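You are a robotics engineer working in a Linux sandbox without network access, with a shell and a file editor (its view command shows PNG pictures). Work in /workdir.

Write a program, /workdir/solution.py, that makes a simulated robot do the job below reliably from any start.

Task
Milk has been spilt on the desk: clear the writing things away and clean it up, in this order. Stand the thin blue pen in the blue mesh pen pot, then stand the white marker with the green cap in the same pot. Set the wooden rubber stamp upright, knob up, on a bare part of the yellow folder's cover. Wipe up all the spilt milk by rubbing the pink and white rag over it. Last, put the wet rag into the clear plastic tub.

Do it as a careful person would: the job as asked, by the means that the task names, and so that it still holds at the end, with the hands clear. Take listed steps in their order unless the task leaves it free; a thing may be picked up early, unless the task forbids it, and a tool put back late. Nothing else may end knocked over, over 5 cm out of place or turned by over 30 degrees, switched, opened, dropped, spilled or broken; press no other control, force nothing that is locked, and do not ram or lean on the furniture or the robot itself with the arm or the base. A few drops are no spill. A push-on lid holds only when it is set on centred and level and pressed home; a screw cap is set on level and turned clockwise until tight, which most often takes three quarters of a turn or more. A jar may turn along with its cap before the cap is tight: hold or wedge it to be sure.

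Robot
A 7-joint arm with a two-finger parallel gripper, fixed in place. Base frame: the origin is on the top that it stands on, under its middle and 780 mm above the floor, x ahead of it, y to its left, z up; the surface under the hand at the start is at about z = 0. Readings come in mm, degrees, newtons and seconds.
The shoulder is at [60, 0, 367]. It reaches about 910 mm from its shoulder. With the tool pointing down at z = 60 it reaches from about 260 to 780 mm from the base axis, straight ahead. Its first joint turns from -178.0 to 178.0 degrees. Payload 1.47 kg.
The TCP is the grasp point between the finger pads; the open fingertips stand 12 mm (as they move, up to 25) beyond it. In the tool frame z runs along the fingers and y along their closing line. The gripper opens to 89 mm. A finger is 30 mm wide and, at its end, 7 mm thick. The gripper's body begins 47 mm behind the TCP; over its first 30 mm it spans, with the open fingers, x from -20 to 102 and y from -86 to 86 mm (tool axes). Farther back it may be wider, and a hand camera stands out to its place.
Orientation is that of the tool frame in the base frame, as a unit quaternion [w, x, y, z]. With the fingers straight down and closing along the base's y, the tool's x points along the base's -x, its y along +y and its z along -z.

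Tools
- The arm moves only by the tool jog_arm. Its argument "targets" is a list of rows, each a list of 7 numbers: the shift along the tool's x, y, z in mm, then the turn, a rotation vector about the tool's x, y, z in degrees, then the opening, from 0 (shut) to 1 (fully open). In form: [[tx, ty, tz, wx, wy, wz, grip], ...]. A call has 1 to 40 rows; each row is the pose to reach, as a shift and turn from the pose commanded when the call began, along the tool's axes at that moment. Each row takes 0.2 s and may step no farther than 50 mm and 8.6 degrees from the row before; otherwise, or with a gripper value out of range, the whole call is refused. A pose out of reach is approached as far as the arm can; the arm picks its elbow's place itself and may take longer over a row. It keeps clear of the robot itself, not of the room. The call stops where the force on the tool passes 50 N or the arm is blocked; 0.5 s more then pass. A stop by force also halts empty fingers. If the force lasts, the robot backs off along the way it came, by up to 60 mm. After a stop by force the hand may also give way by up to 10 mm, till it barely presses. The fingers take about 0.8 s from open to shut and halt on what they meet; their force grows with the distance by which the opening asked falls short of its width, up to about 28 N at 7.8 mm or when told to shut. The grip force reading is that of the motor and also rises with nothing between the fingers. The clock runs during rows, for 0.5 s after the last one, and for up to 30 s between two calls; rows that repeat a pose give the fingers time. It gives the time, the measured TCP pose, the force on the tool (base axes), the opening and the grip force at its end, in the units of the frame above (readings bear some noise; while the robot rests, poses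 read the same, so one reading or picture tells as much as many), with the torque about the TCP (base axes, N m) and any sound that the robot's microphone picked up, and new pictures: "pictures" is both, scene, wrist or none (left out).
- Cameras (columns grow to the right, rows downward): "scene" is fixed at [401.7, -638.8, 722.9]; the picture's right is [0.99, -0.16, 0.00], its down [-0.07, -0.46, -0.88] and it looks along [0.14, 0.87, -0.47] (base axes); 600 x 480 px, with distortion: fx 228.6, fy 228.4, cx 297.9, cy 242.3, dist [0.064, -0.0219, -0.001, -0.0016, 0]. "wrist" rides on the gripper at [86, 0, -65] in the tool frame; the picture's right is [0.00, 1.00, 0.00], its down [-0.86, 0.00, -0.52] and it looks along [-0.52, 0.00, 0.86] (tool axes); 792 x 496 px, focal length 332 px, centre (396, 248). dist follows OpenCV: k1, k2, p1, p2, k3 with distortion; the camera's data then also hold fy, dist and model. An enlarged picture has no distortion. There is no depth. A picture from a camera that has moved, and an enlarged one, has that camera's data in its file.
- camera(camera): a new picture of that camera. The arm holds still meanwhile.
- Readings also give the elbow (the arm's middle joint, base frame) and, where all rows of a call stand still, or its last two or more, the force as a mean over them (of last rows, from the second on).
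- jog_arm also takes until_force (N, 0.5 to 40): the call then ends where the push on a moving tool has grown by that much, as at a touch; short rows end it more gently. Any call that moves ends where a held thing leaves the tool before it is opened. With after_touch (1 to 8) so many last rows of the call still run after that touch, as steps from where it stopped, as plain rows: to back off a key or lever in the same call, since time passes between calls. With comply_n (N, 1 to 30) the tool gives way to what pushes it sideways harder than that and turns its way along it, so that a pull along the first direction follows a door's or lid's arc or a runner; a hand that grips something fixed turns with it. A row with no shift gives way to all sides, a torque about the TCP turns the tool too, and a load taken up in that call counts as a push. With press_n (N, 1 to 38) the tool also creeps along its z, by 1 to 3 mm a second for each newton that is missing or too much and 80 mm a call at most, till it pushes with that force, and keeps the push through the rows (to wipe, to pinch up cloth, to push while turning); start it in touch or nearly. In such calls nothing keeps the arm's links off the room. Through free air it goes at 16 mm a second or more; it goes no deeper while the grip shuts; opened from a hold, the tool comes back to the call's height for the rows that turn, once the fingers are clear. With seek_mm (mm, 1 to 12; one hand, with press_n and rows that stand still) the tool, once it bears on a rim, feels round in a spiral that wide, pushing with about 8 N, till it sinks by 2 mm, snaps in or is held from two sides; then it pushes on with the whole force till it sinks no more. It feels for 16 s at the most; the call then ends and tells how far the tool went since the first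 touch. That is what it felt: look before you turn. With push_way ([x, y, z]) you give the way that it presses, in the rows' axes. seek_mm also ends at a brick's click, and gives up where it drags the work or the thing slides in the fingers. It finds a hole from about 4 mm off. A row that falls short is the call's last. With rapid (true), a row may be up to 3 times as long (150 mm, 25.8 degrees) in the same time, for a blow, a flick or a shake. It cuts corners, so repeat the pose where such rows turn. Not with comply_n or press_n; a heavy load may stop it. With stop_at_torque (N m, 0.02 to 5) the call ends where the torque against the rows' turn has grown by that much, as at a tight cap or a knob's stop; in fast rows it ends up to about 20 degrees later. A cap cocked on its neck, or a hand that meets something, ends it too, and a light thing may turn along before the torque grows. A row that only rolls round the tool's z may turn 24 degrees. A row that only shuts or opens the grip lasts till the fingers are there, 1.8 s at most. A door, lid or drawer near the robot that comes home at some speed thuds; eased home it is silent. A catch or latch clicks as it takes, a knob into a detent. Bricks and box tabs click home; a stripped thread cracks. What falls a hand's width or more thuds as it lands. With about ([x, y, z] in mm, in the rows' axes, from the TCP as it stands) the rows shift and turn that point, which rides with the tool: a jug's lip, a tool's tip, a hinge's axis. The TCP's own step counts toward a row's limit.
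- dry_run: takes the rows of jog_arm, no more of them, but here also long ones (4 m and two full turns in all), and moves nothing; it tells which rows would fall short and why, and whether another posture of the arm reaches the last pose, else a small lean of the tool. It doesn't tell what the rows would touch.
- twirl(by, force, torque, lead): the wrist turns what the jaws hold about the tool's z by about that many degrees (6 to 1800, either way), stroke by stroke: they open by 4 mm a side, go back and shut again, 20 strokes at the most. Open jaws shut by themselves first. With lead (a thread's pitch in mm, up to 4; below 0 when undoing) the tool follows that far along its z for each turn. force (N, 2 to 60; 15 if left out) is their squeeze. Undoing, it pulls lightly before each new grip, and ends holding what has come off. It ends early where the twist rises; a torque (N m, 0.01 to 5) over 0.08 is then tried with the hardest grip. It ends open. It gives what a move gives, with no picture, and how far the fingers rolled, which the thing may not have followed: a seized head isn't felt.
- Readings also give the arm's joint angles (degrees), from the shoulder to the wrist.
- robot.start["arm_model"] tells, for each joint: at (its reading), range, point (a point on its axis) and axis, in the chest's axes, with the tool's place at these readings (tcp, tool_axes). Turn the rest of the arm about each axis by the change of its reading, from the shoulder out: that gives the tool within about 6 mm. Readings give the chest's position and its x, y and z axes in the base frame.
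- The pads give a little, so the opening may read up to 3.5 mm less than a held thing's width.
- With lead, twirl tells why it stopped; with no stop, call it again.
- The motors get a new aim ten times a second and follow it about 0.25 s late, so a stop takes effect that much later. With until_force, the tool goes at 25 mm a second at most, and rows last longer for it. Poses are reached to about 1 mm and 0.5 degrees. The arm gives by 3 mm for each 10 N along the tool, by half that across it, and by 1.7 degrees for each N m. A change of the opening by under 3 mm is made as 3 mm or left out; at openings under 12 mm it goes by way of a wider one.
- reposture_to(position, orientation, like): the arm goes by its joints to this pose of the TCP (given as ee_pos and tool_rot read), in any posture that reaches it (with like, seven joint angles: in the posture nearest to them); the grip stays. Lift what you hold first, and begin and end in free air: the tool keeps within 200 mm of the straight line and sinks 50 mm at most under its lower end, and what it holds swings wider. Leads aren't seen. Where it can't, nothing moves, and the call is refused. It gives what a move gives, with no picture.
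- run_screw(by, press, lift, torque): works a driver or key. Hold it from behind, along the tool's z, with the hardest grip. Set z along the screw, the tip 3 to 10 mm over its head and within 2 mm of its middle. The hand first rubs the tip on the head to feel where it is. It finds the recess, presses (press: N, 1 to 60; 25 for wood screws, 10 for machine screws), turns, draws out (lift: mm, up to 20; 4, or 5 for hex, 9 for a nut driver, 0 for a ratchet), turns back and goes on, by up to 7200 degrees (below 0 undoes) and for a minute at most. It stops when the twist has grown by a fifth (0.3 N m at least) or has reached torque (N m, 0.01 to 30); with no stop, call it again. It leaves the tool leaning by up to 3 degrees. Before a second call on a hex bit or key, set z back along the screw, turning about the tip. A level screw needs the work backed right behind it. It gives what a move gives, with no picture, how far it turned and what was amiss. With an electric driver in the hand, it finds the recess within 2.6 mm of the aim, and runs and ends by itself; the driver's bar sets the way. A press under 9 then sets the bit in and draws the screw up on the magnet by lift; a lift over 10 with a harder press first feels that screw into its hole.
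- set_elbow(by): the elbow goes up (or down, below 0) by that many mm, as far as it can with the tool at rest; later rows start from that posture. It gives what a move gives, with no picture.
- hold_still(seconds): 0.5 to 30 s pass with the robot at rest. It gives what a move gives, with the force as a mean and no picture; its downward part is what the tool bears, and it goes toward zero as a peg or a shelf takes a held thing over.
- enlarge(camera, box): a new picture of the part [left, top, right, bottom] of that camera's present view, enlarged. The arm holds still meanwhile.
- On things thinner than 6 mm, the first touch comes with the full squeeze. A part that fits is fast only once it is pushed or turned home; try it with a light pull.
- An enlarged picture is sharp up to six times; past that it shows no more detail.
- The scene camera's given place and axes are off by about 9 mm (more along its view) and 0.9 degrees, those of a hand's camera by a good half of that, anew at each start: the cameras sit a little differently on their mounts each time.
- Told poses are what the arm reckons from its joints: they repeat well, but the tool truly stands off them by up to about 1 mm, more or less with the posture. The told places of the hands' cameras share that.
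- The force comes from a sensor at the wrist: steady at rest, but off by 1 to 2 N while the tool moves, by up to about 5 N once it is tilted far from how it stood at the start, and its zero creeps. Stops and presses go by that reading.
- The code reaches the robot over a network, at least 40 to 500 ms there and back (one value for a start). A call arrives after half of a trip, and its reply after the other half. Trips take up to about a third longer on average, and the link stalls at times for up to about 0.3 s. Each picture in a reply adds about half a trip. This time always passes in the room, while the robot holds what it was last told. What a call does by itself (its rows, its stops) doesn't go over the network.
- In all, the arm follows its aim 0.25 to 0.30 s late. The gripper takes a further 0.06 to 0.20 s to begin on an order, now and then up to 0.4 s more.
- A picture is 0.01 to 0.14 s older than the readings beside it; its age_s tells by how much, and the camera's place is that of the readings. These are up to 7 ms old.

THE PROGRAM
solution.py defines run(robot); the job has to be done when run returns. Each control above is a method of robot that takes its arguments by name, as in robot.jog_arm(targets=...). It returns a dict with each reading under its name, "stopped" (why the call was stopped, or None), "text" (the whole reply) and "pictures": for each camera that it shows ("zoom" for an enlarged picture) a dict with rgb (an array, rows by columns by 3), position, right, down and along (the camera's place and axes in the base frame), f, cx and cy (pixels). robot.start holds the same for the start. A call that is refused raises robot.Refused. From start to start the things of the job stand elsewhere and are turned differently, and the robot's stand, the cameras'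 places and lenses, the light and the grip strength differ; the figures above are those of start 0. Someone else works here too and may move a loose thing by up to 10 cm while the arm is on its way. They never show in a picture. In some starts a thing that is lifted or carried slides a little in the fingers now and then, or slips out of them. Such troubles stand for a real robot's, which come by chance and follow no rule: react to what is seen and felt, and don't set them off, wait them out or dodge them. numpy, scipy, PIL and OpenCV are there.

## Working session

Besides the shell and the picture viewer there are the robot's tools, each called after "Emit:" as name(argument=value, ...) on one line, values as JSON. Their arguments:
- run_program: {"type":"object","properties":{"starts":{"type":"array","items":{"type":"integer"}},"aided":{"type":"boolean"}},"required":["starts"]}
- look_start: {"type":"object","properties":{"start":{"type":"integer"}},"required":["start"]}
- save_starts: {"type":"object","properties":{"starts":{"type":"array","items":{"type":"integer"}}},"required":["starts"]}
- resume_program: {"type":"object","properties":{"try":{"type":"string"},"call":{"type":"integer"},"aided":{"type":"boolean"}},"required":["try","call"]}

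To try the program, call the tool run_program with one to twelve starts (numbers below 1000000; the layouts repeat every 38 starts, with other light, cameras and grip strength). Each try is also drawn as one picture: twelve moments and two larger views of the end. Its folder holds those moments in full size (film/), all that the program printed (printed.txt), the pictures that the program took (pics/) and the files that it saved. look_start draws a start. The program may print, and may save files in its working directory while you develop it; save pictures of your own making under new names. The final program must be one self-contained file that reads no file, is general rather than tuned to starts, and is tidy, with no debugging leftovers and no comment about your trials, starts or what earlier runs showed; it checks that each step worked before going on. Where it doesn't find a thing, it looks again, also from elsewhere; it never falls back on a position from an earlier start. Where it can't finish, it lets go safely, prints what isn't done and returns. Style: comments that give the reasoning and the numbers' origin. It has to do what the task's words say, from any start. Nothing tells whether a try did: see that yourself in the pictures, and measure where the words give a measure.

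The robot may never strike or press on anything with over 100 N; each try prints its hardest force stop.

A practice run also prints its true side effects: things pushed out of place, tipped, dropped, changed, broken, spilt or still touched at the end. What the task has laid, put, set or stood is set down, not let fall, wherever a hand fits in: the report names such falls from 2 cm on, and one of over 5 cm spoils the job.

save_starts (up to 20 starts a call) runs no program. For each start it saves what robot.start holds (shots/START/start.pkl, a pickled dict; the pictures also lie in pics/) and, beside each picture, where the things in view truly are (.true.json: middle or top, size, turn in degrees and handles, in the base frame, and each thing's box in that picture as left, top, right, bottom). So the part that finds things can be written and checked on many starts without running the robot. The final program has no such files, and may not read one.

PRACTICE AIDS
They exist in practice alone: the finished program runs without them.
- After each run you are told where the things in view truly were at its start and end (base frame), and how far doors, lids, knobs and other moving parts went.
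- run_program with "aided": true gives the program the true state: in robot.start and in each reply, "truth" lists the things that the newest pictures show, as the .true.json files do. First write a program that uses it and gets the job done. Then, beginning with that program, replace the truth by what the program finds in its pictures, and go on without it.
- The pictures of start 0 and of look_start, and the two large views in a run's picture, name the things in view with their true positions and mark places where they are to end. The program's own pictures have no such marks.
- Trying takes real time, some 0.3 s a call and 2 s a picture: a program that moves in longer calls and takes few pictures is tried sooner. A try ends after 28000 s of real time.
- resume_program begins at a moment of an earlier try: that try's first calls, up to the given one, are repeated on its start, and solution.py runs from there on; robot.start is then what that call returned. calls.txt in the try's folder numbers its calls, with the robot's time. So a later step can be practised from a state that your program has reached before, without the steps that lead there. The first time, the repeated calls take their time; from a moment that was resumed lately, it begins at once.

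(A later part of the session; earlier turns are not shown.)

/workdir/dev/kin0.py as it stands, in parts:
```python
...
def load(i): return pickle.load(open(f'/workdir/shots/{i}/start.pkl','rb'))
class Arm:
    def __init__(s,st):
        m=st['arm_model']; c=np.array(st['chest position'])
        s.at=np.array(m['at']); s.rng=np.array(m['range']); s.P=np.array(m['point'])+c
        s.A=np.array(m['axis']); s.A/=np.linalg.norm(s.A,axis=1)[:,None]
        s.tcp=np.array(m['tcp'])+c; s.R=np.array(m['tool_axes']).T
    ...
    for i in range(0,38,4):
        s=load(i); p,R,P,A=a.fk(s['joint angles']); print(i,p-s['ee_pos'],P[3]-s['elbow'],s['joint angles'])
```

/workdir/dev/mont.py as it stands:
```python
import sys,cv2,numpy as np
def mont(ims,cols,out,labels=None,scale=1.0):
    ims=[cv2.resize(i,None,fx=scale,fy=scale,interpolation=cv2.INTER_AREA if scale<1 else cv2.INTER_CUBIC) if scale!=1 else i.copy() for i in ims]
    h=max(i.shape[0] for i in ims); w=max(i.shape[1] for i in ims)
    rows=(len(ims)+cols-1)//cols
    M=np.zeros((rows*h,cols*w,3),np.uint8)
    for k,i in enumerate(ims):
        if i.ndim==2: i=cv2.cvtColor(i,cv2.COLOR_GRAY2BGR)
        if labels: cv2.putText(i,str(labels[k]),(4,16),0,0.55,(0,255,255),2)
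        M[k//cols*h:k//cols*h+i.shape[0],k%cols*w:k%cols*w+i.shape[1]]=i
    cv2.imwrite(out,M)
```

```bash
cd /workdir; cat > dev/x_base.py <<'E'
import math, pickle, time
import numpy as np, cv2
from scipy.spatial.transform import Rotation as Ro
def qR(q): return Ro.from_quat([q[1],q[2],q[3],q[0]]).as_matrix()
def Rq(R):
    x,y,z,w=Ro.from_matrix(R).as_quat(); return [w,x,y,z]
def unit(v): v=np.asarray(v,float); return v/np.linalg.norm(v)
def rot(ax,deg): return Ro.from_rotvec(unit(ax)*np.radians(deg)).as_matrix()
DOWN=np.array([[-1,0,0],[0,1,0],[0,0,-1.]])
def frame(z,y):
    z=unit(z); y=unit(np.asarray(y,float)-np.dot(y,z)*z); return np.c_[np.cross(y,z),y,z]
class X:
    def __init__(s,robot):
        s.r=robot; s.last=robot.start; s.grip=min(1.0,robot.start['gripper_width']/88.8); s.n=0; s.saved=[]
    @property
    def p(s): return np.array(s.last['ee_pos'],float)
    @property
    def R(s): return qR(s.last['tool_rot'])
    def note(s,r,tag=''):
        s.last=r
        print(tag,'t',r['t'],'p',r['ee_pos'],'F',r['ft_force'],'T',r['ft_torque'],'w',r['gripper_width'],'gf',r['gripper_force'],'q',r['joint angles'],'STOP' if r['stopped'] else '',r['stopped'] or '', r.get('sound',''))
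    def rows(s,way,grip,step=45,turn=8):
        p0,R0=s.p,s.R; rows=[]; pa,Ra=p0,R0
        for p,R in way:
            p=np.asarray(p,float); rv=Ro.from_matrix(Ra.T@R).as_rotvec()
            n=max(1,int(math.ceil(max(np.linalg.norm(p-pa)/step,np.degrees(np.linalg.norm(rv))/turn))))
            for k in range(1,n+1):
                pk=pa+(p-pa)*k/n; Rk=Ra@Ro.from_rotvec(rv*k/n).as_matrix()
                rows.append([*(R0.T@(pk-p0)),*np.degrees(Ro.from_matrix(R0.T@Rk).as_rotvec()),grip])
            pa,Ra=p,R
        return [[float(v) for v in r] for r in rows]
    def go(s,p,R=None,grip=None,step=45,turn=8,tag='go',**kw):
        if grip is not None: s.grip=grip
        R=s.R if R is None else R
        while True:
            rows=s.rows([(p,R)],s.grip,step,turn)
            r=s.r.jog_arm(targets=rows[:40],**kw); s.note(r,tag)
            if len(rows)<=40 or r['stopped']: return r
    def jaw(s,g,**kw):
        s.grip=g; r=s.r.jog_arm(targets=[[0,0,0,0,0,0,g]]*2,**kw); s.note(r,'jaw'); return r
    def repo(s,p,R,like=None):
        try:
            kw={} if like is None else {'like':[float(v) for v in like]}
            r=s.r.reposture_to(position=[float(v) for v in p],orientation=[float(v) for v in Rq(R)],**kw); s.note(r,'repo'); return r
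        except s.r.Refused as e: print('refused',e)
    def pic(s,cam='wrist',box=None):
        r=s.r.camera(camera=cam) if box is None else s.r.enlarge(camera=cam,box=[int(b) for b in box])
        p=list(r['pictures'].values())[0]; return p
    def around(s,pt,half):
        c=s.r.start['pictures']['scene'] if 'scene' in s.r.start.get('pictures',{}) else s.pic('scene')
        d=np.asarray(pt,float)-c['position']; z=d@c['along']; x=d@c['right']/z; y=d@c['down']/z
        k=c['dist']; r2=x*x+y*y; g=1+k[0]*r2+k[1]*r2*r2
        u=c['cx']+c['f']*x*g; v=c['cy']+c['f']*y*g; h=half*c['f']/z
        H,W=c['rgb'].shape[:2]
        return s.pic('scene',[max(0,u-h),max(0,v-h),min(W,u+h),min(H,v+h)])
def truth(r):
    return {t['name']:t for t in r['truth']} if isinstance(r['truth'],list) else r['truth']
E
cat dev/x_base.py > solution.py; cat >> solution.py <<'E'
def run(robot):
    x=X(robot)
    print(robot.start['truth'])
    c=robot.start['pictures']['scene']
    # hand near the scene camera
    P=np.array([440,-300,480.])
    r=x.go(P,DOWN); print(r['text'])
    x.around(P+[0,0,80],200)
    x.go(P,rot([0,0,1],-90)@DOWN)
    x.around(P+[0,0,60],130)
    x.jaw(0.4); x.around(P+[0,0,60],130)
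    x.jaw(0.0); x.around(P+[0,0,60],130); x.pic()
    x.jaw(1.0)
    d=robot.dry_run(targets=x.rows([([870,219,20],DOWN)],1,step=400,turn=90)); print(d)
    x.go([480,0,450],DOWN)
    R=rot([0,1,0],31)@DOWN
    x.go([480,0,500],R); x.pic()
    x.go([330,0,400],rot([0,1,0],45)@DOWN); x.pic()
    r=x.repo([500,0,400],rot([0,0,1],180)@DOWN,[0,0,0,110,0,70,0]); print(r['text']); x.pic()
    x.go([400,0,300],rot([0,0,1],180)@DOWN); x.pic()
    p=x.pic('wrist',[300,150,500,350]); print({k:(v.shape if k=='rgb' else v) for k,v in p.items()})
    p=x.pic('wrist',[0,0,396,248]); print({k:(v.shape if k=='rgb' else v) for k,v in p.items()})
    p=x.pic('wrist',[0,0,792,496]); print({k:(v.shape if k=='rgb' else v) for k,v in p.items()})
E
```

```text
(no output)
```

Emit:
run_program(starts=[0], aided=true)

```text
start 0: the program ran to its end; ended at 23 s after 23 calls; force stops 0; side effects: none; picture: runs/003_start0/film.png
truly, at the start (base frame, mm): pen middle [765.0, -99.0, 5.0], turned -153.0 degrees; pen pot middle [550.0, -91.0, 49.0], turned -139.0 degrees; marker pen middle [677.0, 70.0, 9.0], turned 126.0 degrees; rubber stamp middle [406.0, -73.0, 39.0], turned -75.0 degrees; yellow folder middle [603.0, 370.0, 25.0], turned 6.0 degrees; pink rag middle [867.0, 219.0, 8.0], its own corners [[801.0, 137.0, 1.0], [923.0, 185.0, 1.0], [942.0, 296.0, 5.0], [790.0, 297.0, 1.0]], 46% lying open; clear tub middle [505.0, 77.0, 30.0], turned -17.0 degrees
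truly, at the end (base frame, mm): pen middle [765.0, -99.0, 5.0], turned -153.0 degrees; pen pot middle [550.0, -91.0, 49.0], turned -139.0 degrees; marker pen middle [677.0, 70.0, 9.0], turned 126.0 degrees; rubber stamp middle [406.0, -73.0, 39.0], turned -75.0 degrees; yellow folder middle [603.0, 370.0, 25.0], turned 6.0 degrees; pink rag middle [867.0, 219.0, 8.0], its own corners [[801.0, 137.0, 1.0], [923.0, 185.0, 1.0], [942.0, 296.0, 5.0], [790.0, 297.0, 1.0]], 46% lying open; clear tub middle [505.0, 77.0, 30.0], turned -17.0 degrees; near power lead middle [296.0, 236.0, 6.0]; crumpled plastic bag middle [312.0, 246.0, 4.0], its own corners [[209.0, 159.0, 7.0], [398.0, 169.0, 0.0], [416.0, 330.0, 1.0], [216.0, 328.0, 0.0]], 80% lying open; near lead plug middle [317.0, 259.0, 20.0], turned 125.0 degrees; near lead connector middle [282.0, 304.0, 9.0], turned -84.0 degrees; video lead middle [496.0, 307.0, 4.0]; small bubble wrap scrap middle [255.0, 315.0, 18.0], its own corners [[240.0, 261.0, 10.0], [308.0, 296.0, 29.0], [269.0, 368.0, 7.0], [202.0, 331.0, 3.0]], 95% lying open; near video lead plug middle [369.0, 337.0, 8.0], turned -98.0 degrees
], 'size': [62.0, 32.0, 78.0], 'yaw': -75.0, 'tilt': 0, 'foot_top_z': [0.0, 78.0], 'handles': [[406.0, -73.0, 61.0]]}, {'name': 'yellow folder', 'centre': [603.0, 370.0, 25.0], 'size': [350.0, 249.0, 1.0], 'yaw': 6.0, 'tilt': 6, 'foot_top_z': [11.0, 40.0]}, {'name': 'pink rag', 'centre': [867.0, 219.0, 8.0], 'corners': [[942.0, 296.0, 5.0], [790.0, 297.0, 1.0], [801.0, 137.0, 1.0], [933.0, 173.0, 13.0]], 'top_z': 28.0, 'own_corners': [[801.0, 137.0, 1.0], [923.0, 185.0, 1.0], [942.0, 296.0, 5.0], [790.0, 297.0, 1.0]], 'lies_open': 0.46}, {'name': 'clear tub', 'centre': [505.0, 77.0, 30.0], 'size': [110.0, 160.0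, 60.0], 'yaw': -17.0, 'tilt': 0, 'foot_top_z': [0.0, 60.0]}], 'pictures': {}}
go t 14.1 p [480.0, 0.6, 449.4] F [0.0, -0.1, 0.2] T [0.02, 0.0, 0.0] w 88.8 gf 0.1 q [106.5, -62.8, -56.5, 103.7, -53.3, 111.8, -134.4]   
go t 15.6 p [479.5, -0.3, 500.3] F [0.2, -0.1, -0.2] T [0.03, 0.02, -0.01] w 88.8 gf 0.0 q [138.9, -51.3, -82.0, 55.6, -38.6, 142.7, -142.0]   
go t 17.3 p [329.9, -0.2, 400.6] F [0.1, -0.3, 0.2] T [0.05, -0.02, -0.04] w 88.8 gf 0.1 q [105.7, -61.7, -71.4, 107.3, -21.5, 128.9, -124.8]   
repo t 20.7 p [500.0, -0.1, 399.8] F [0.1, 0.0, 0.0] T [0.0, 0.02, 0.01] w 88.8 gf 0.1 q [0.3, -7.7, -0.2, 113.3, -0.3, 74.2, 0.2]   
t: 20.7
ee_pos: [500.0, -0.1, 399.8]
tool_rot: [0.003, 1.0, 0.0, 0.001]
ft_force: [0.1, 0.0, 0.0]
ft_torque: [0.0, 0.02, 0.01]
gripper_width: 88.8
gripper_force: 0.1
joint angles: [0.3, -7.7, -0.2, 113.3, -0.3, 74.2, 0.2]
elbow: [73.1, 0.2, 664.1]
chest position: [0.2, -0.0, 367.1]
chest axes: [[1.0, 0.0, 0.0], [0.0, 1.0, 0.0], [0.0, 0.0, 1.0]]
go t 22.3 p [399.9, 0.4, 300.2] F [0.3, -0.2, 0.1] T [0.04, 0.06, 0.01] w 88.8 gf 0.0 q [0.3, -23.6, -0.4, 144.5, 0.2, 59.2, -0.3]   
{'position': array([486.1,   0.7, 365.2]), 'right': array([ 0.0014, -1.    , -0.0048]), 'down': array([-0.8541, -0.0037,  0.5202]), 'along': array([-0.5202,  0.0033, -0.8541]), 'f': 823.6, 'cx': 386.1, 'cy': 243.0, 'age_s': 0.038, 'rgb': (496, 792, 3)}
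{'position': array([486.2,   0.7, 365.4]), 'right': array([ 0.0013, -1.    , -0.0048]), 'down': array([-0.8541, -0.0037,  0.5201]), 'along': array([-0.5201,  0.0034, -0.8541]), 'f': 664.2, 'cx': 792.0, 'cy': 496.0, 'age_s': 0.045, 'rgb': (496, 792, 3)}
{'position': array([486.3,   0.7, 365.4]), 'right': array([ 0.0013, -1.    , -0.0049]), 'down': array([-0.854 , -0.0037,  0.5203]), 'along': array([-0.5203,  0.0035, -0.854 ]), 'f': 332.1, 'cx': 396.0, 'cy': 248.0, 'age_s': 0.031, 'rgb': (496, 792, 3)}
```

```bash
cd /workdir; ls runs/003_start0 runs/003_start0/pics; cut -c1-420 runs/003_start0/printed.txt | sed -n 2,22p; cat runs/003_start0/calls.txt | cut -c1-100 | head -8; python3 - <<'E'
import sys,glob; sys.path.insert(0,'dev')
from mont import *
f=sorted(glob.glob('runs/003_start0/pics/*.png'))
z=[x for x in f if 'zoom' in x][:4]
mont([cv2.imread(x) for x in z],2,'tmp/a.png',[x[-12:] for x in z])
E
```

```text
runs/003_start0:
calls.txt
film
film.png
pics
printed.txt
solution.py

runs/003_start0/pics:
000_scene.json
000_scene.png
000_wrist.json
000_wrist.png
002_zoom.json
002_zoom.png
005_zoom.json
005_zoom.png
007_zoom.json
007_zoom.png
009_zoom.json
009_zoom.png
010_wrist.json
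010_wrist.png
016_wrist.json
016_wrist.png
019_wrist.json
019_wrist.png
021_wrist.json
021_wrist.png
023_wrist.json
023_wrist.png
025_zoom.json
025_zoom.png
026_zoom.json
026_zoom.png
027_zoom.json
027_zoom.png
go t 2.2 p [439.6, -300.1, 479.8] F [0.2, 0.4, 0.1] T [-0.03, 0.03, 0.02] w 88.8 gf 0.1 q [86.7, -66.2, -56.5, 83.2, -65.4, 123.0, -175.3]   
t: 2.2
ee_pos: [439.6, -300.1, 479.8]
tool_rot: [0.003, -0.001, 1.0, 0.004]
ft_force: [0.2, 0.4, 0.1]
ft_torque: [-0.03, 0.03, 0.02]
gripper_width: 88.8
gripper_force: 0.1
joint angles: [86.7, -66.2, -56.5, 83.2, -65.4, 123.0, -175.3]
elbow: [89.1, -258.1, 512.0]
joints allow a turn about the tool's z of: [360.0, 0.0]
chest position: [0.2, -0.0, 367.1]
chest axes: [[1.0, -0.0001, 0.0], [0.0001, 1.0, 0.0], [0.0, 0.0, 1.0]]
go t 5.4 p [440.4, -299.9, 479.6] F [0.0, 0.0, 0.0] T [0.02, 0.01, 0.01] w 88.8 gf 0.0 q [80.4, -55.5, -65.6, 84.2, -55.1, 113.6, -90.3]   
jaw t 7.2 p [440.4, -299.7, 479.9] F [0.3, -0.1, 0.2] T [0.03, 0.04, 0.01] w 35.6 gf 0.0 q [80.5, -55.5, -65.6, 84.2, -55.1, 113.7, -90.2]   
jaw t 8.9 p [440.4, -299.7, 479.8] F [0.2, 0.1, 0.1] T [0.01, 0.03, 0.01] w 0.0 gf 22.7 q [80.4, -55.5, -65.6, 84.2, -55.1, 113.7, -90.2]   
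jaw t 11.0 p [440.4, -299.7, 479.7] F [0.2, 0.1, 0.1] T [0.01, 0.03, 0.0] w 88.8 gf 0.2 q [80.4, -55.5, -65.6, 84.3, -55.1, 113.6, -90.2]   
{'stopped': None, 'text': 'would fall short: row 3 (row 3: joint 1 at its end (1 is at the shoulder); short by 178.0 mm and 20.0 degrees; no clear posture reaches the last pose from here)', 'would fall short': 'row 3 (row 3: joint 1 at its end (1 is at the shoulder); short by 178.0 mm and 20.0 degrees; no clear posture reaches the last pose from here)', 'truth': [{'name': 'pen', 'centre': [765.0, -99.0, 5.0], 'size':
go t 14.1 p [480.0, 0.6, 449.4] F [0.0, -0.1, 0.2] T [0.02, 0.0, 0.0] w 88.8 gf 0.1 q [106.5, -62.8, -56.5, 103.7, -53.3, 111.8, -134.4]   
go t 15.6 p [479.5, -0.3, 500.3] F [0.2, -0.1, -0.2] T [0.03, 0.02, -0.01] w 88.8 gf 0.0 q [138.9, -51.3, -82.0, 55.6, -38.6, 142.7, -142.0]   
go t 17.3 p [329.9, -0.2, 400.6] F [0.1, -0.3, 0.2] T [0.05, -0.02, -0.04] w 88.8 gf 0.1 q [105.7, -61.7, -71.4, 107.3, -21.5, 128.9, -124.8]   
1 2.2 s jog_arm
2 2.3 s enlarge
3 5.4 s jog_arm
4 5.5 s enlarge
5 7.2 s jog_arm
6 7.3 s enlarge
7 8.9 s jog_arm
8 9.0 s enlarge
```

View /workdir/tmp/a.png

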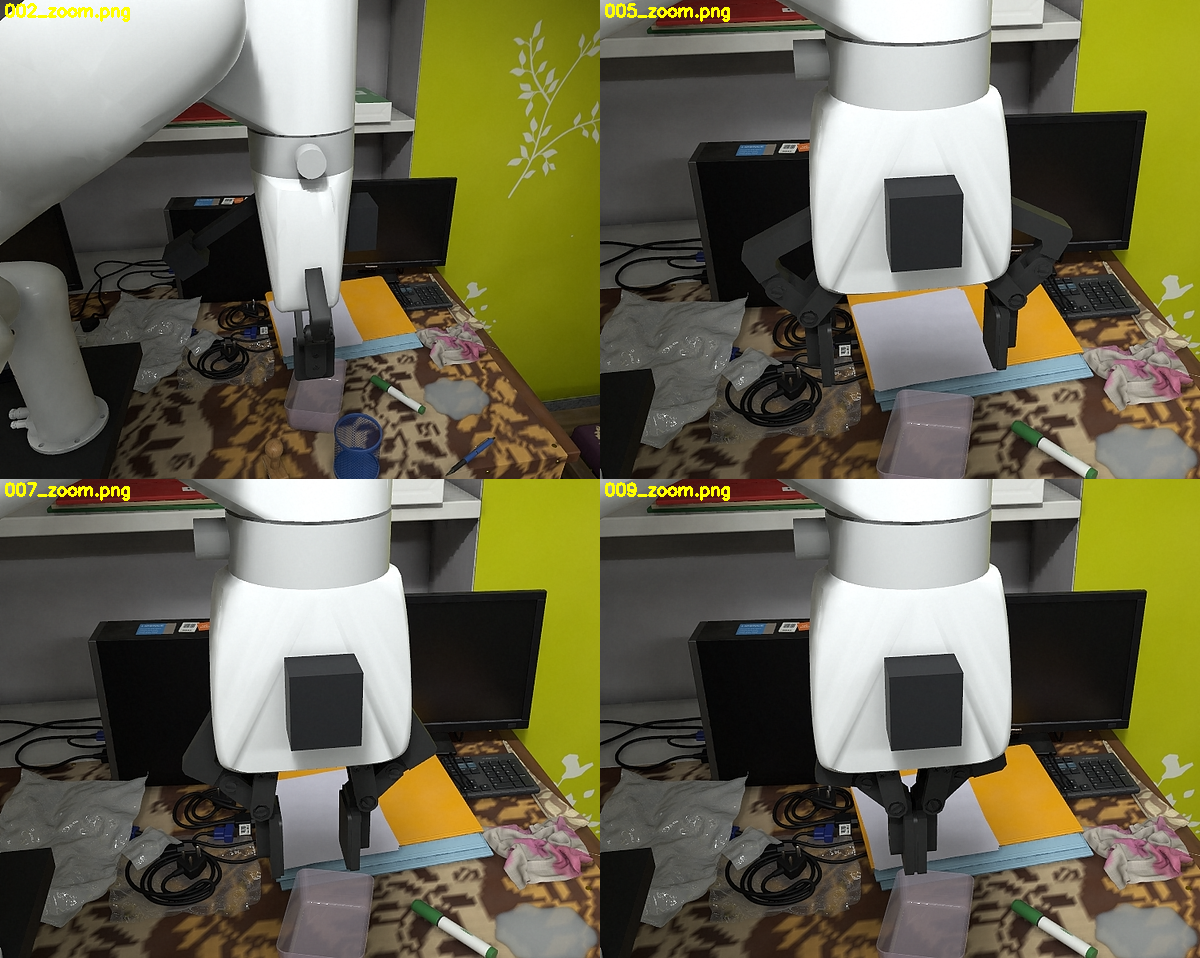

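```bash
cd /workdir; python3 - <<'E'
import sys,glob; sys.path.insert(0,'dev')
from mont import *
z=[f'runs/003_start0/pics/{n}.png' for n in ['010_wrist','016_wrist','019_wrist','023_wrist']]
mont([cv2.imread(x) for x in z],2,'tmp/a.png',[x[-13:] for x in z])
E
cat runs/003_start0/pics/023_wrist.json
```

```text
{"position": [486.1, 0.9, 365.3], "right": [0.0017, -1.0, -0.0046], "down": [-0.8544, -0.0039, 0.5196], "along": [-0.5196, 0.0031, -0.8544], "f": 332.1, "cx": 396.0, "cy": 248.0, "age_s": 0.042}
```

View /workdir/tmp/a.png

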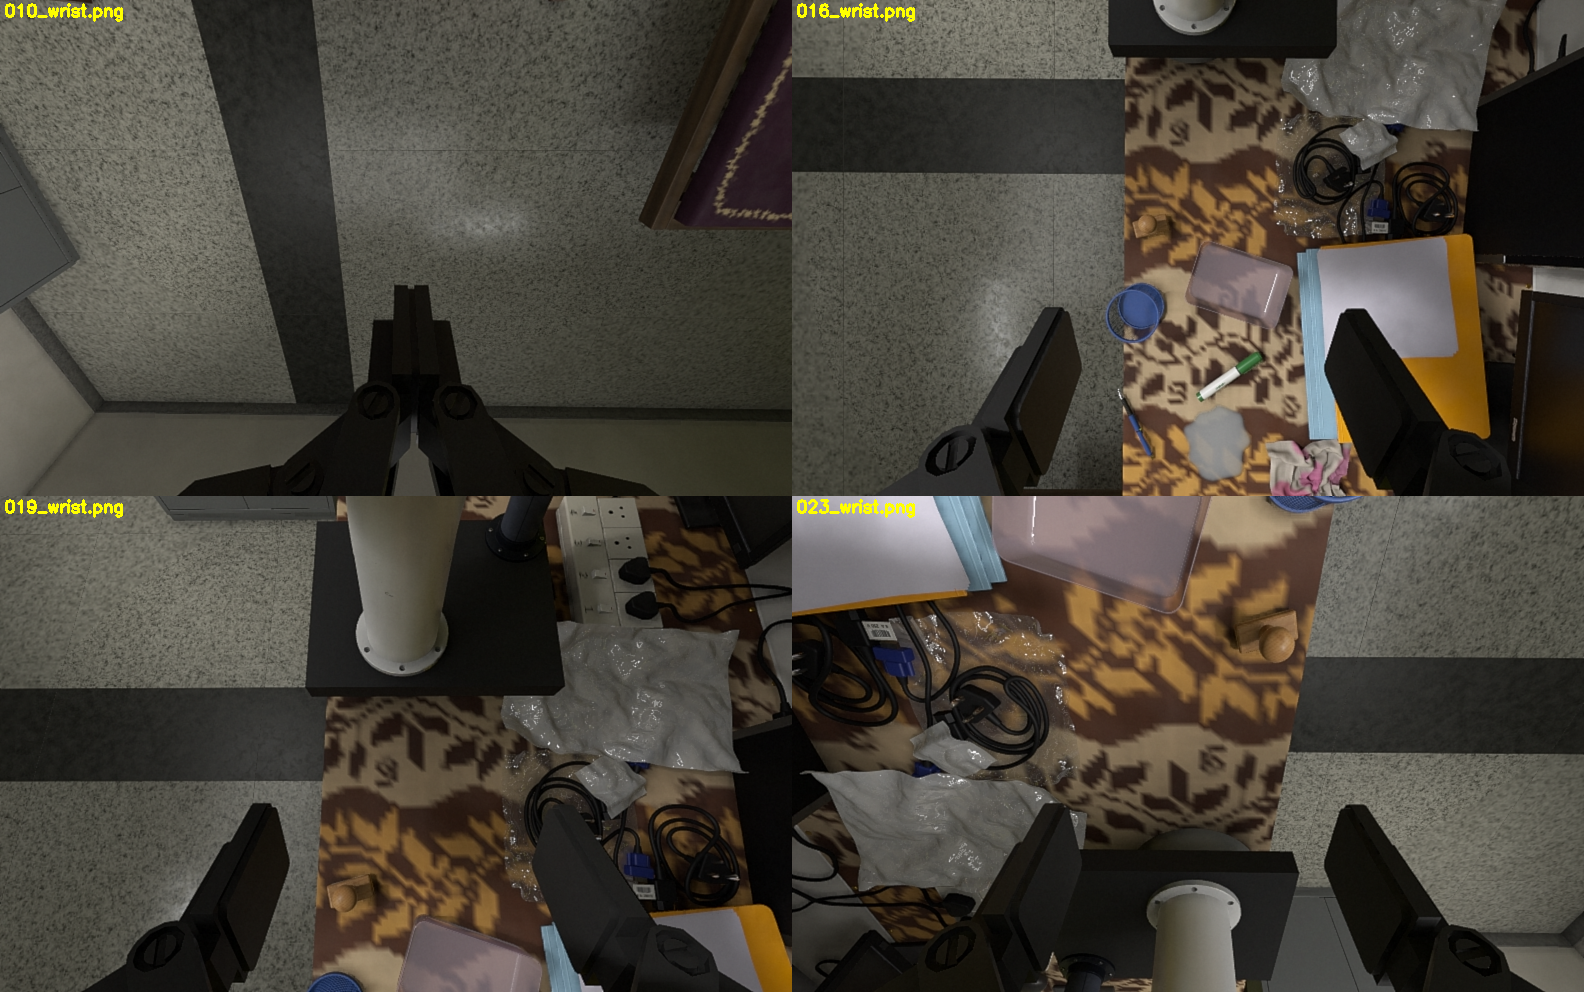

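```bash
cd /workdir; cat > dev/camu.py <<'E'
import json,cv2,numpy as np
def loadpic(path):
    c=json.load(open(path+'.json')); c={k:(np.array(v) if isinstance(v,list) else v) for k,v in c.items()}
    c['rgb']=cv2.imread(path+'.png')[:,:,::-1].copy(); return c
def ray(c,u,v):
    d=c['along']+c['right']*(u-c['cx'])/c['f']+c['down']*(v-c['cy'])/c['f']; return d/np.linalg.norm(d)
def tri(obs):
    A=np.zeros((3,3));b=np.zeros(3)
    for c,u,v in obs:
        d=ray(c,u,v); M=np.eye(3)-np.outer(d,d); A+=M; b+=M@c['position']
    return np.linalg.solve(A,b)
def onz(c,u,v,z):
    d=ray(c,u,v); return c['position']+d*(z-c['position'][2])/d[2]
E
python3 - <<'E'
import sys; sys.path.insert(0,'dev')
from camu import *
np.set_printoptions(precision=1,suppress=True)
a,b,c=[loadpic('runs/003_start0/pics/'+n) for n in('016_wrist','019_wrist','023_wrist')]
print('top front right',tri([(b,306,688-496),(c,1299-792,871-496),(a,1108-792,46)]))
print('top front left',tri([(b,564,686-496),(a,1337-792,45)]), onz(b,564,686-496,100))
print('bottom front right',tri([(b,311,696-496),(c,1294-792,852-496),(a,1113-792,57)]))
print('back',onz(b,319,521-496,100),onz(b,548,521-496,100),'pole',onz(b,514,538-496,100))
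print('flange',onz(b,355,635-496,105),onz(b,449,635-496,105),onz(b,402,676-496,105))
print('desk edge',onz(a,1126-792,60,0),onz(a,1123-792,490,0))
print('monitor', onz(a,1521-792,293,330))
E
```

```text
top front right [ 135.1 -125.6   93.6]
top front left [131.7 227.8  93.5] [135.3 223.1 100. ]
bottom front right [ 135.3 -125.9   64.6]
back [-138.  -114.9  100. ] [-134.8  233.4  100. ] pole [-103.8  178.9  100. ]
flange [ 60.5 -54.7 105. ] [ 61.5  73.5 105. ] [121.7   8.8 105. ]
desk edge [ 103.9 -110.     0. ] [ 882.5 -113.5    0. ]
monitor [476.1 275.1 330. ]
```

```bash
cd /workdir; cat >> dev/x_base.py <<'E'
S0=np.array([60.,0,367])
def nrm(v): return v/np.maximum(np.linalg.norm(v,axis=-1,keepdims=True),1e-9)
def dot(a,b): return (a*b).sum(-1,keepdims=True)
def ang(a,b,ax): return np.degrees(np.arctan2(dot(np.cross(a,b),ax),dot(a,b)))[...,0]
def ik(p,R,sign=1,psi=0.):
    p=np.atleast_2d(p).astype(float); R=np.asarray(R).reshape(-1,3,3); a=R[:,:,2]; l1,l2=297.67,351.16
    c=p-247*a-S0; Z=np.array([0,0,1.])
    f=nrm(c); e=sign*nrm(f-dot(f,a)*a)
    for it in range(25):
        d=c-76*e; L=np.linalg.norm(d,axis=1,keepdims=True); u=d/L
        v=nrm(Z-u[:,2:]*u); v=v*np.cos(np.radians(psi))+np.cross(u,v)*np.sin(np.radians(psi))
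        A=np.arccos(np.clip((l1**2+L**2-l2**2)/(2*l1*L),-1,1)); B=np.arccos(np.clip((l2**2+L**2-l1**2)/(2*l2*L),-1,1))
        f=np.cos(B+.2225)*u-np.sin(B+.2225)*v
        e2=sign*nrm(f-dot(f,a)*a); err=np.linalg.norm(e2-e,axis=1); e=nrm(e+0.6*(e2-e))
    n=np.cross(v,u); j3=np.cos(A+.1773)*u+np.sin(A+.1773)*v; h=np.cross(e,a)
    j2=nrm(np.cross(Z,j3)); j2*=np.sign(dot(j2,n))
    q=np.c_[np.degrees(np.arctan2(-j2[:,0],j2[:,1])),ang(Z,j3,j2),ang(j2,n,j3),np.degrees(A+B)[:,0]+22.91,ang(n,h,f),ang(f,a,h),ang(e,R[:,:,0],a)]
    return q,L[:,0],err
def tilted(az,tilt,roll=0):
    "fingers lean toward azimuth az; roll 0 = camera on the upper side"
    return rot([0,0,1],az)@rot([0,1,0],-tilt)@np.diag([1.,-1,-1])@rot([0,0,1],roll)
def tip(w): return math.sqrt(55**2-(w/2-9)**2)-29.9
E
python3 - <<'E'
import sys; sys.path.insert(0,'dev')
from x_base import *; import kin0
np.set_printoptions(precision=1,suppress=True)
a=kin0.Arm(kin0.load(0))
for p,R,sg,ps in [([867,219,15],tilted(15,35),1,0),([867,219,15],tilted(15,30),1,0),([867,219,15],tilted(15,40),1,0),([840,200,15],tilted(15,25),1,0),([880,45,25],tilted(3,35),1,0),([880,45,25],tilted(3,30),1,0),([500,-80,125],tilted(60,55),1,20),([500,-80,125],tilted(0,55),-1,0),([157,-10,61],tilted(180,30,180),1,0)]:
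    q,L,err=ik(p,R,sg,ps); pp,RR,_,_=a.fk(q[0]); print(q[0],L,err,pp-p,np.abs(RR-R).max().round(3))
E
cat dev/x_base.py > solution.py; cat >> solution.py <<'E'
def run(robot):
    x=X(robot); T=truth(robot.start)
    def rag(r):
        t=truth(r).get('pink rag'); print('   rag',t and {k:t[k] for k in t if k!='box'}); print('   others',[k for k in truth(r) if 'milk' in k or 'spil' in k])
    def look(p,R):
        x.go(p,R); r=robot.camera(camera='wrist'); rag(r)
    R=tilted(5,40); P=np.array([770,100,200.])
    x.repo(P,R,ik(P,R)[0][0]); x.pic()
    c=np.array(T['pink rag']['centre']); c[2]=0
    R=tilted(15,38); a=R[:,2]; w=70
    g=c+[0,0,15*np.sin(np.radians(38))+2]-a*25
    x.go(g-a*60+[0,0,20],R,grip=w/88.8); x.pic()
    x.go(g,R,step=10,until_force=6); x.around(c,150)
    x.jaw(0); x.around(c,150)
    x.go(g+[-40,-20,150],R,step=25); x.pic(); x.around(c+[0,0,80],200); rag(robot.camera(camera='scene'))
    m=np.array([820,45,0.]); R=tilted(4,38); a=R[:,2]
    g=m+[0,0,9]-a*25
    x.go(g+[-30,0,150],R,step=25); x.pic()
    x.go(g+[0,0,40],R,step=25); x.around(m,200)
    x.go(g,R,step=5,until_force=5); x.around(m,200); rag(robot.camera(camera='scene'))
E
```

```text
[15.2 96.8  0.  22.9 -0.3 25.3  0.4] [661.1] [0.] [-11.4  -3.1   3.8] 0.0
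[15.2 95.1  0.  22.9 -0.2 32.   0.3] [670.4] [0.] [-20.1  -5.5   5.9] 0.0
[15.2 98.7  0.  22.9 -0.4 18.4  0.5] [654.4] [0.] [-5.1 -1.4  2. ] 0.0
[14.3 94.1  0.  22.9  0.5 38.  -1. ] [652.] [0.] [-2.9 -0.8  1. ] 0.0
[ 3.1 88.7  0.  37.  -0.3 19.2  0.4] [643.9] [0.] [-0.   0.   0.2] 0.0
[ 3.2 94.6  0.  22.9 -0.1 32.5  0.3] [653.4] [0.] [-4.4 -0.2  1.4] 0.0
[ -68.9   33.    38.6  131.6   57.3   42.9 -144.7] [380.7] [0.] [-0.  -0.1  0.2] 0.0
[-20.3  40.6  -0.  155.9 -17.6 -70.7  -6. ] [263.2] [0.] [-0.   0.1  0.2] 0.0
[ -3.7   4.5   0.  175.1  -3.6  30.3  -0. ] [164.2] [0.] [0.3 0.1 0.3] 0.0
```

Emit:
run_program(starts=[0], aided=true)

```text
start 0: the program ran to its end; ended at 28 s after 19 calls; force stops 0; side effects: rag is still touched; rag was laid on the spill, not wiped over it; picture: runs/004_start0/film.png
truly, at the start (base frame, mm): pen middle [765.0, -99.0, 5.0], turned -153.0 degrees; pen pot middle [550.0, -91.0, 49.0], turned -139.0 degrees; marker pen middle [677.0, 70.0, 9.0], turned 126.0 degrees; rubber stamp middle [406.0, -73.0, 39.0], turned -75.0 degrees; yellow folder middle [603.0, 370.0, 25.0], turned 6.0 degrees; pink rag middle [867.0, 219.0, 8.0], its own corners [[801.0, 137.0, 1.0], [923.0, 185.0, 1.0], [942.0, 296.0, 5.0], [790.0, 297.0, 1.0]], 46% lying open; clear tub middle [505.0, 77.0, 30.0], turned -17.0 degrees
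truly, at the end (base frame, mm): pen middle [765.0, -99.0, 5.0], turned -153.0 degrees; pen pot middle [550.0, -91.0, 49.0], turned -139.0 degrees; marker pen middle [677.0, 70.0, 9.0], turned 126.0 degrees; rubber stamp middle [406.0, -73.0, 39.0], turned -75.0 degrees; pink rag middle [805.0, 44.0, 11.0], its own corners [[782.0, 15.0, 1.0], [813.0, 9.0, 1.0], [805.0, 88.0, 1.0], [757.0, 71.0, 2.0]], 16% lying open; clear tub middle [505.0, 77.0, 30.0], turned -17.0 degrees; lower blue folder middle [613.0, 323.0, 14.0], turned 4.0 degrees; lower blue folder cover middle [612.0, 324.0, 16.0], turned to -0.0 degrees (shut 0.0, open 178.0); down key middle [817.0, 385.0, 16.0], slid to -0.0 (shut 0.0, open 3.0); right key middle [836.0, 385.0, 16.0], slid to -0.0 (shut 0.0, open 3.0); number pad zero key middle [869.0, 385.0, 16.0], slid to -0.0 (shut 0.0, open 3.0); keyboard cord middle [730.0, 388.0, 9.0]; number pad dot key middle [897.0, 385.0, 16.0], slid to -0.0 (shut 0.0, open 3.0); upper blue folder middle [606.0, 338.0, 19.0], turned 4.0 degrees; upper blue folder cover middle [605.0, 339.0, 21.0], turned to -0.0 degrees (shut 0.0, open 178.0); up key middle [817.0, 404.0, 16.0], slid to -0.0 (shut 0.0, open 3.0)
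truly, parts that move: lower blue folder cover turns from 0 (shut) to 178 (open) degrees: -0 at the start, -0 to -0 on the way, -0 at the end; left key slides from 0 (shut) to 3 (open) mm: -0 at the start, -0 to -0 on the way, -0 at the end; upper blue folder cover turns from 0 (shut) to 178 (open) degrees: -0 at the start, -0 to -0 on the way, -0 at the end; down key slides from 0 (shut) to 3 (open) mm: -0 at the start, -0 to -0 on the way, -0 at the end; right key slides from 0 (shut) to 3 (open) mm: -0 at the start, -0 to -0 on the way, -0 at the end; number pad zero key slides from 0 (shut) to 3 (open) mm: -0 at the start, -0 to -0 on the way, -0 at the end; right ctrl key slides from 0 (shut) to 3 (open) mm: -0 at the start, -0 to -0 on the way, -0 at the end; number pad dot key slides from 0 (shut) to 3 (open) mm: -0 at the start, -0 to -0 on the way, -0 at the end
repo t 5.1 p [770.0, 100.1, 199.9] F [0.4, 0.3, -0.1] T [-0.04, 0.03, -0.01] w 88.8 gf 0.1 q [-23.3, 46.8, 34.3, 93.7, -79.4, 16.5, 60.6]   
go t 7.4 p [817.6, 204.4, 99.4] F [0.1, 0.1, 0.0] T [-0.02, 0.01, 0.0] w 70.0 gf 0.0 q [-8.8, 71.7, 34.7, 67.0, -75.2, 19.7, 44.6]   
go t 12.1 p [851.5, 215.5, 29.9] F [0.0, 0.2, 0.2] T [-0.02, 0.01, 0.0] w 70.0 gf 0.0 q [0.0, 92.5, 39.1, 38.3, -66.5, 22.7, 27.6]   
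jaw t 18.0 p [851.2, 215.6, 30.6] F [-0.1, 0.8, 2.4] T [0.02, 0.01, 0.01] w 3.6 gf 5.4 q [-0.1, 92.2, 39.1, 38.6, -66.3, 23.0, 27.6]   
go t 20.3 p [811.4, 195.0, 180.3] F [0.2, 0.1, -0.1] T [-0.03, 0.02, 0.0] w 3.6 gf 5.0 q [-15.2, 62.2, 41.9, 75.2, -71.3, 25.0, 40.7]   
   rag {'name': 'pink rag', 'centre': [818.0, 196.0, 114.0], 'corners': [[879.0, 217.0, 70.0], [767.0, 224.0, 73.0], [788.0, 149.0, 130.0], [886.0, 183.0, 81.0]], 'top_z': 174.0, 'own_corners': [[804.0, 167.0, 80.0], [829.0, 163.0, 46.0], [823.0, 236.0, 29.0], [767.0, 224.0, 73.0]], 'lies_open': 0.17}
   others []
go t 22.8 p [774.8, 44.8, 178.4] F [0.1, 0.0, -0.1] T [0.0, 0.03, 0.02] w 3.6 gf 5.0 q [-28.6, 50.0, 34.9, 92.7, -77.3, 15.6, 53.7]   
go t 24.5 p [805.9, 43.6, 69.1] F [0.3, 0.0, 0.0] T [-0.01, 0.03, 0.02] w 3.6 gf 5.7 q [-21.0, 68.0, 28.3, 75.5, -85.2, 12.7, 58.5]   
go t 27.4 p [804.9, 42.9, 32.9] F [0.0, 0.1, 1.6] T [0.02, 0.03, 0.04] w 3.6 gf 5.0 q [-19.1, 72.9, 25.5, 71.1, -87.8, 10.1, 60.9] STOP stopped in row 9: the force on the tool changed by as much as was asked; the commanded pose now lies on the row's line, as far along as the tool got 
   rag {'name': 'pink rag', 'centre': [805.0, 44.0, 11.0], 'corners': [[847.0, 68.0, 4.0], [757.0, 71.0, 2.0], [773.0, 4.0, 10.0], [822.0, -11.0, 1.0]], 'top_z': 33.0, 'own_corners': [[782.0, 15.0, 1.0], [813.0, 9.0, 1.0], [805.0, 88.0, 1.0], [757.0, 71.0, 2.0]], 'lies_open': 0.16}
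   others []
```

```bash
cd /workdir; cat > dev/show.py <<'E'
import sys,glob; sys.path.insert(0,'/workdir/dev')
from mont import *
run=sorted(glob.glob(f'/workdir/runs/{sys.argv[1]}*'))[-1]; cols=int(sys.argv[2]); sc=float(sys.argv[3])
f=sorted(glob.glob(run+'/pics/*.png'))
if len(sys.argv)>4:
    a=sys.argv[4:]
    if a[0] in('zoom','wrist','scene'):
        f=[x for x in f if a[0] in x]
        if len(a)>1: f=f[int(a[1]):int(a[2]) if len(a)>2 else None]
    else: f=[x for n in a for x in f if x.split('/')[-1].startswith('%03d'%int(n))]
else: f=f[2:]
mont([cv2.resize(cv2.imread(x),None,fx=sc,fy=sc,interpolation=cv2.INTER_AREA) for x in f],cols,'/workdir/tmp/a.png',[x.split('/')[-1][:-4] for x in f])
print(len(f))
E
python3 dev/show.py 004 3 0.7
```

```text
11
```

View /workdir/tmp/a.png

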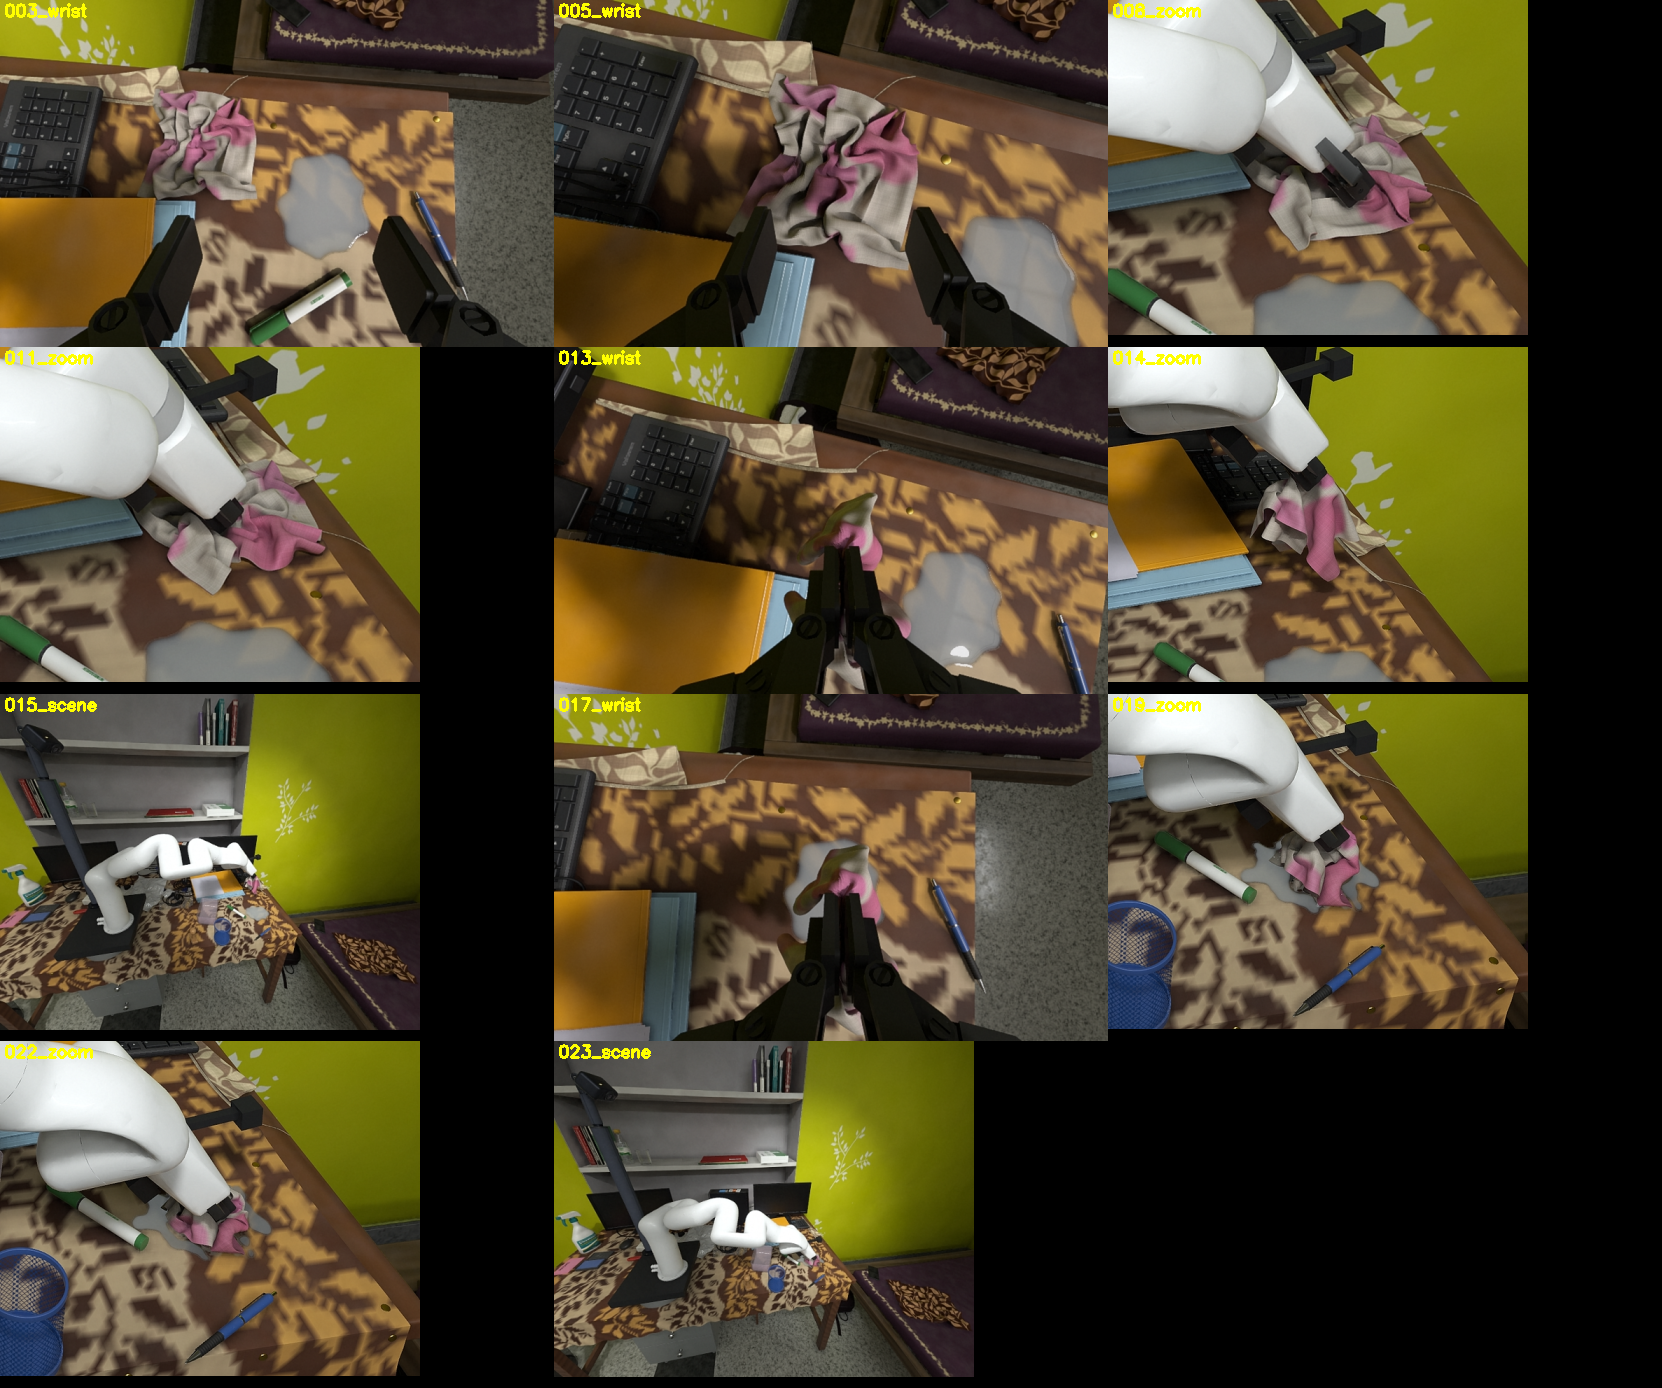

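```bash
cd /workdir; cat runs/004_start0/calls.txt | tr '\n' ';'; cat dev/x_base.py > solution.py; cat >> solution.py <<'E'
def run(robot):
    x=X(robot); x.grip=0.0
    def rag(r):
        t=truth(r).get('pink rag'); print('   rag',t and {k:t[k] for k in t if k!='box'})
    def path(way,step,tag,**kw):
        rows=x.rows(way,x.grip,step); r=robot.jog_arm(targets=rows[:40],**kw); x.note(r,tag); return r
    m=np.array([820,45,0.]); R=tilted(4,28); a=R[:,2]
    def at(px,py,h): return np.array([px,py,15*np.sin(np.radians(28))+h])-a*24.5
    x.go(at(840,170,150),R,step=25); x.pic()
    x.go(at(840,170,20),R,step=25)
    x.go(at(840,170,-3),R,step=5,until_force=4); x.around(m,200); rag(robot.camera(camera='scene'))
    z0=x.p[2]-at(0,0,0)[2]; print('contact at',z0); h=z0+0.5
    path([(at(860,110,h),R),(at(860,-10,h),R)],15,'w1'); x.around(m,200); x.pic()
    path([(at(830,-10,h),R),(at(830,110,h),R)],15,'w2'); x.around(m,200); x.pic()
    path([(at(800,110,h),R),(at(800,0,h),R)],15,'w3'); x.around(m,200); x.pic()
    x.go(at(780,160,170),R,step=25); x.pic(); x.around(m,200); rag(robot.camera(camera='scene'))
E
```

```text
1 5.1 s reposture_to;2 5.2 s camera;3 7.4 s jog_arm;4 7.5 s camera;5 12.1 s jog_arm;6 12.2 s enlarge;7 18.0 s jog_arm;8 18.1 s enlarge;9 20.3 s jog_arm;10 20.4 s camera;11 20.6 s enlarge;12 20.7 s camera;13 22.8 s jog_arm;14 22.8 s camera;15 24.5 s jog_arm;16 24.6 s enlarge;17 27.4 s jog_arm;18 27.5 s enlarge;19 27.6 s camera;
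```

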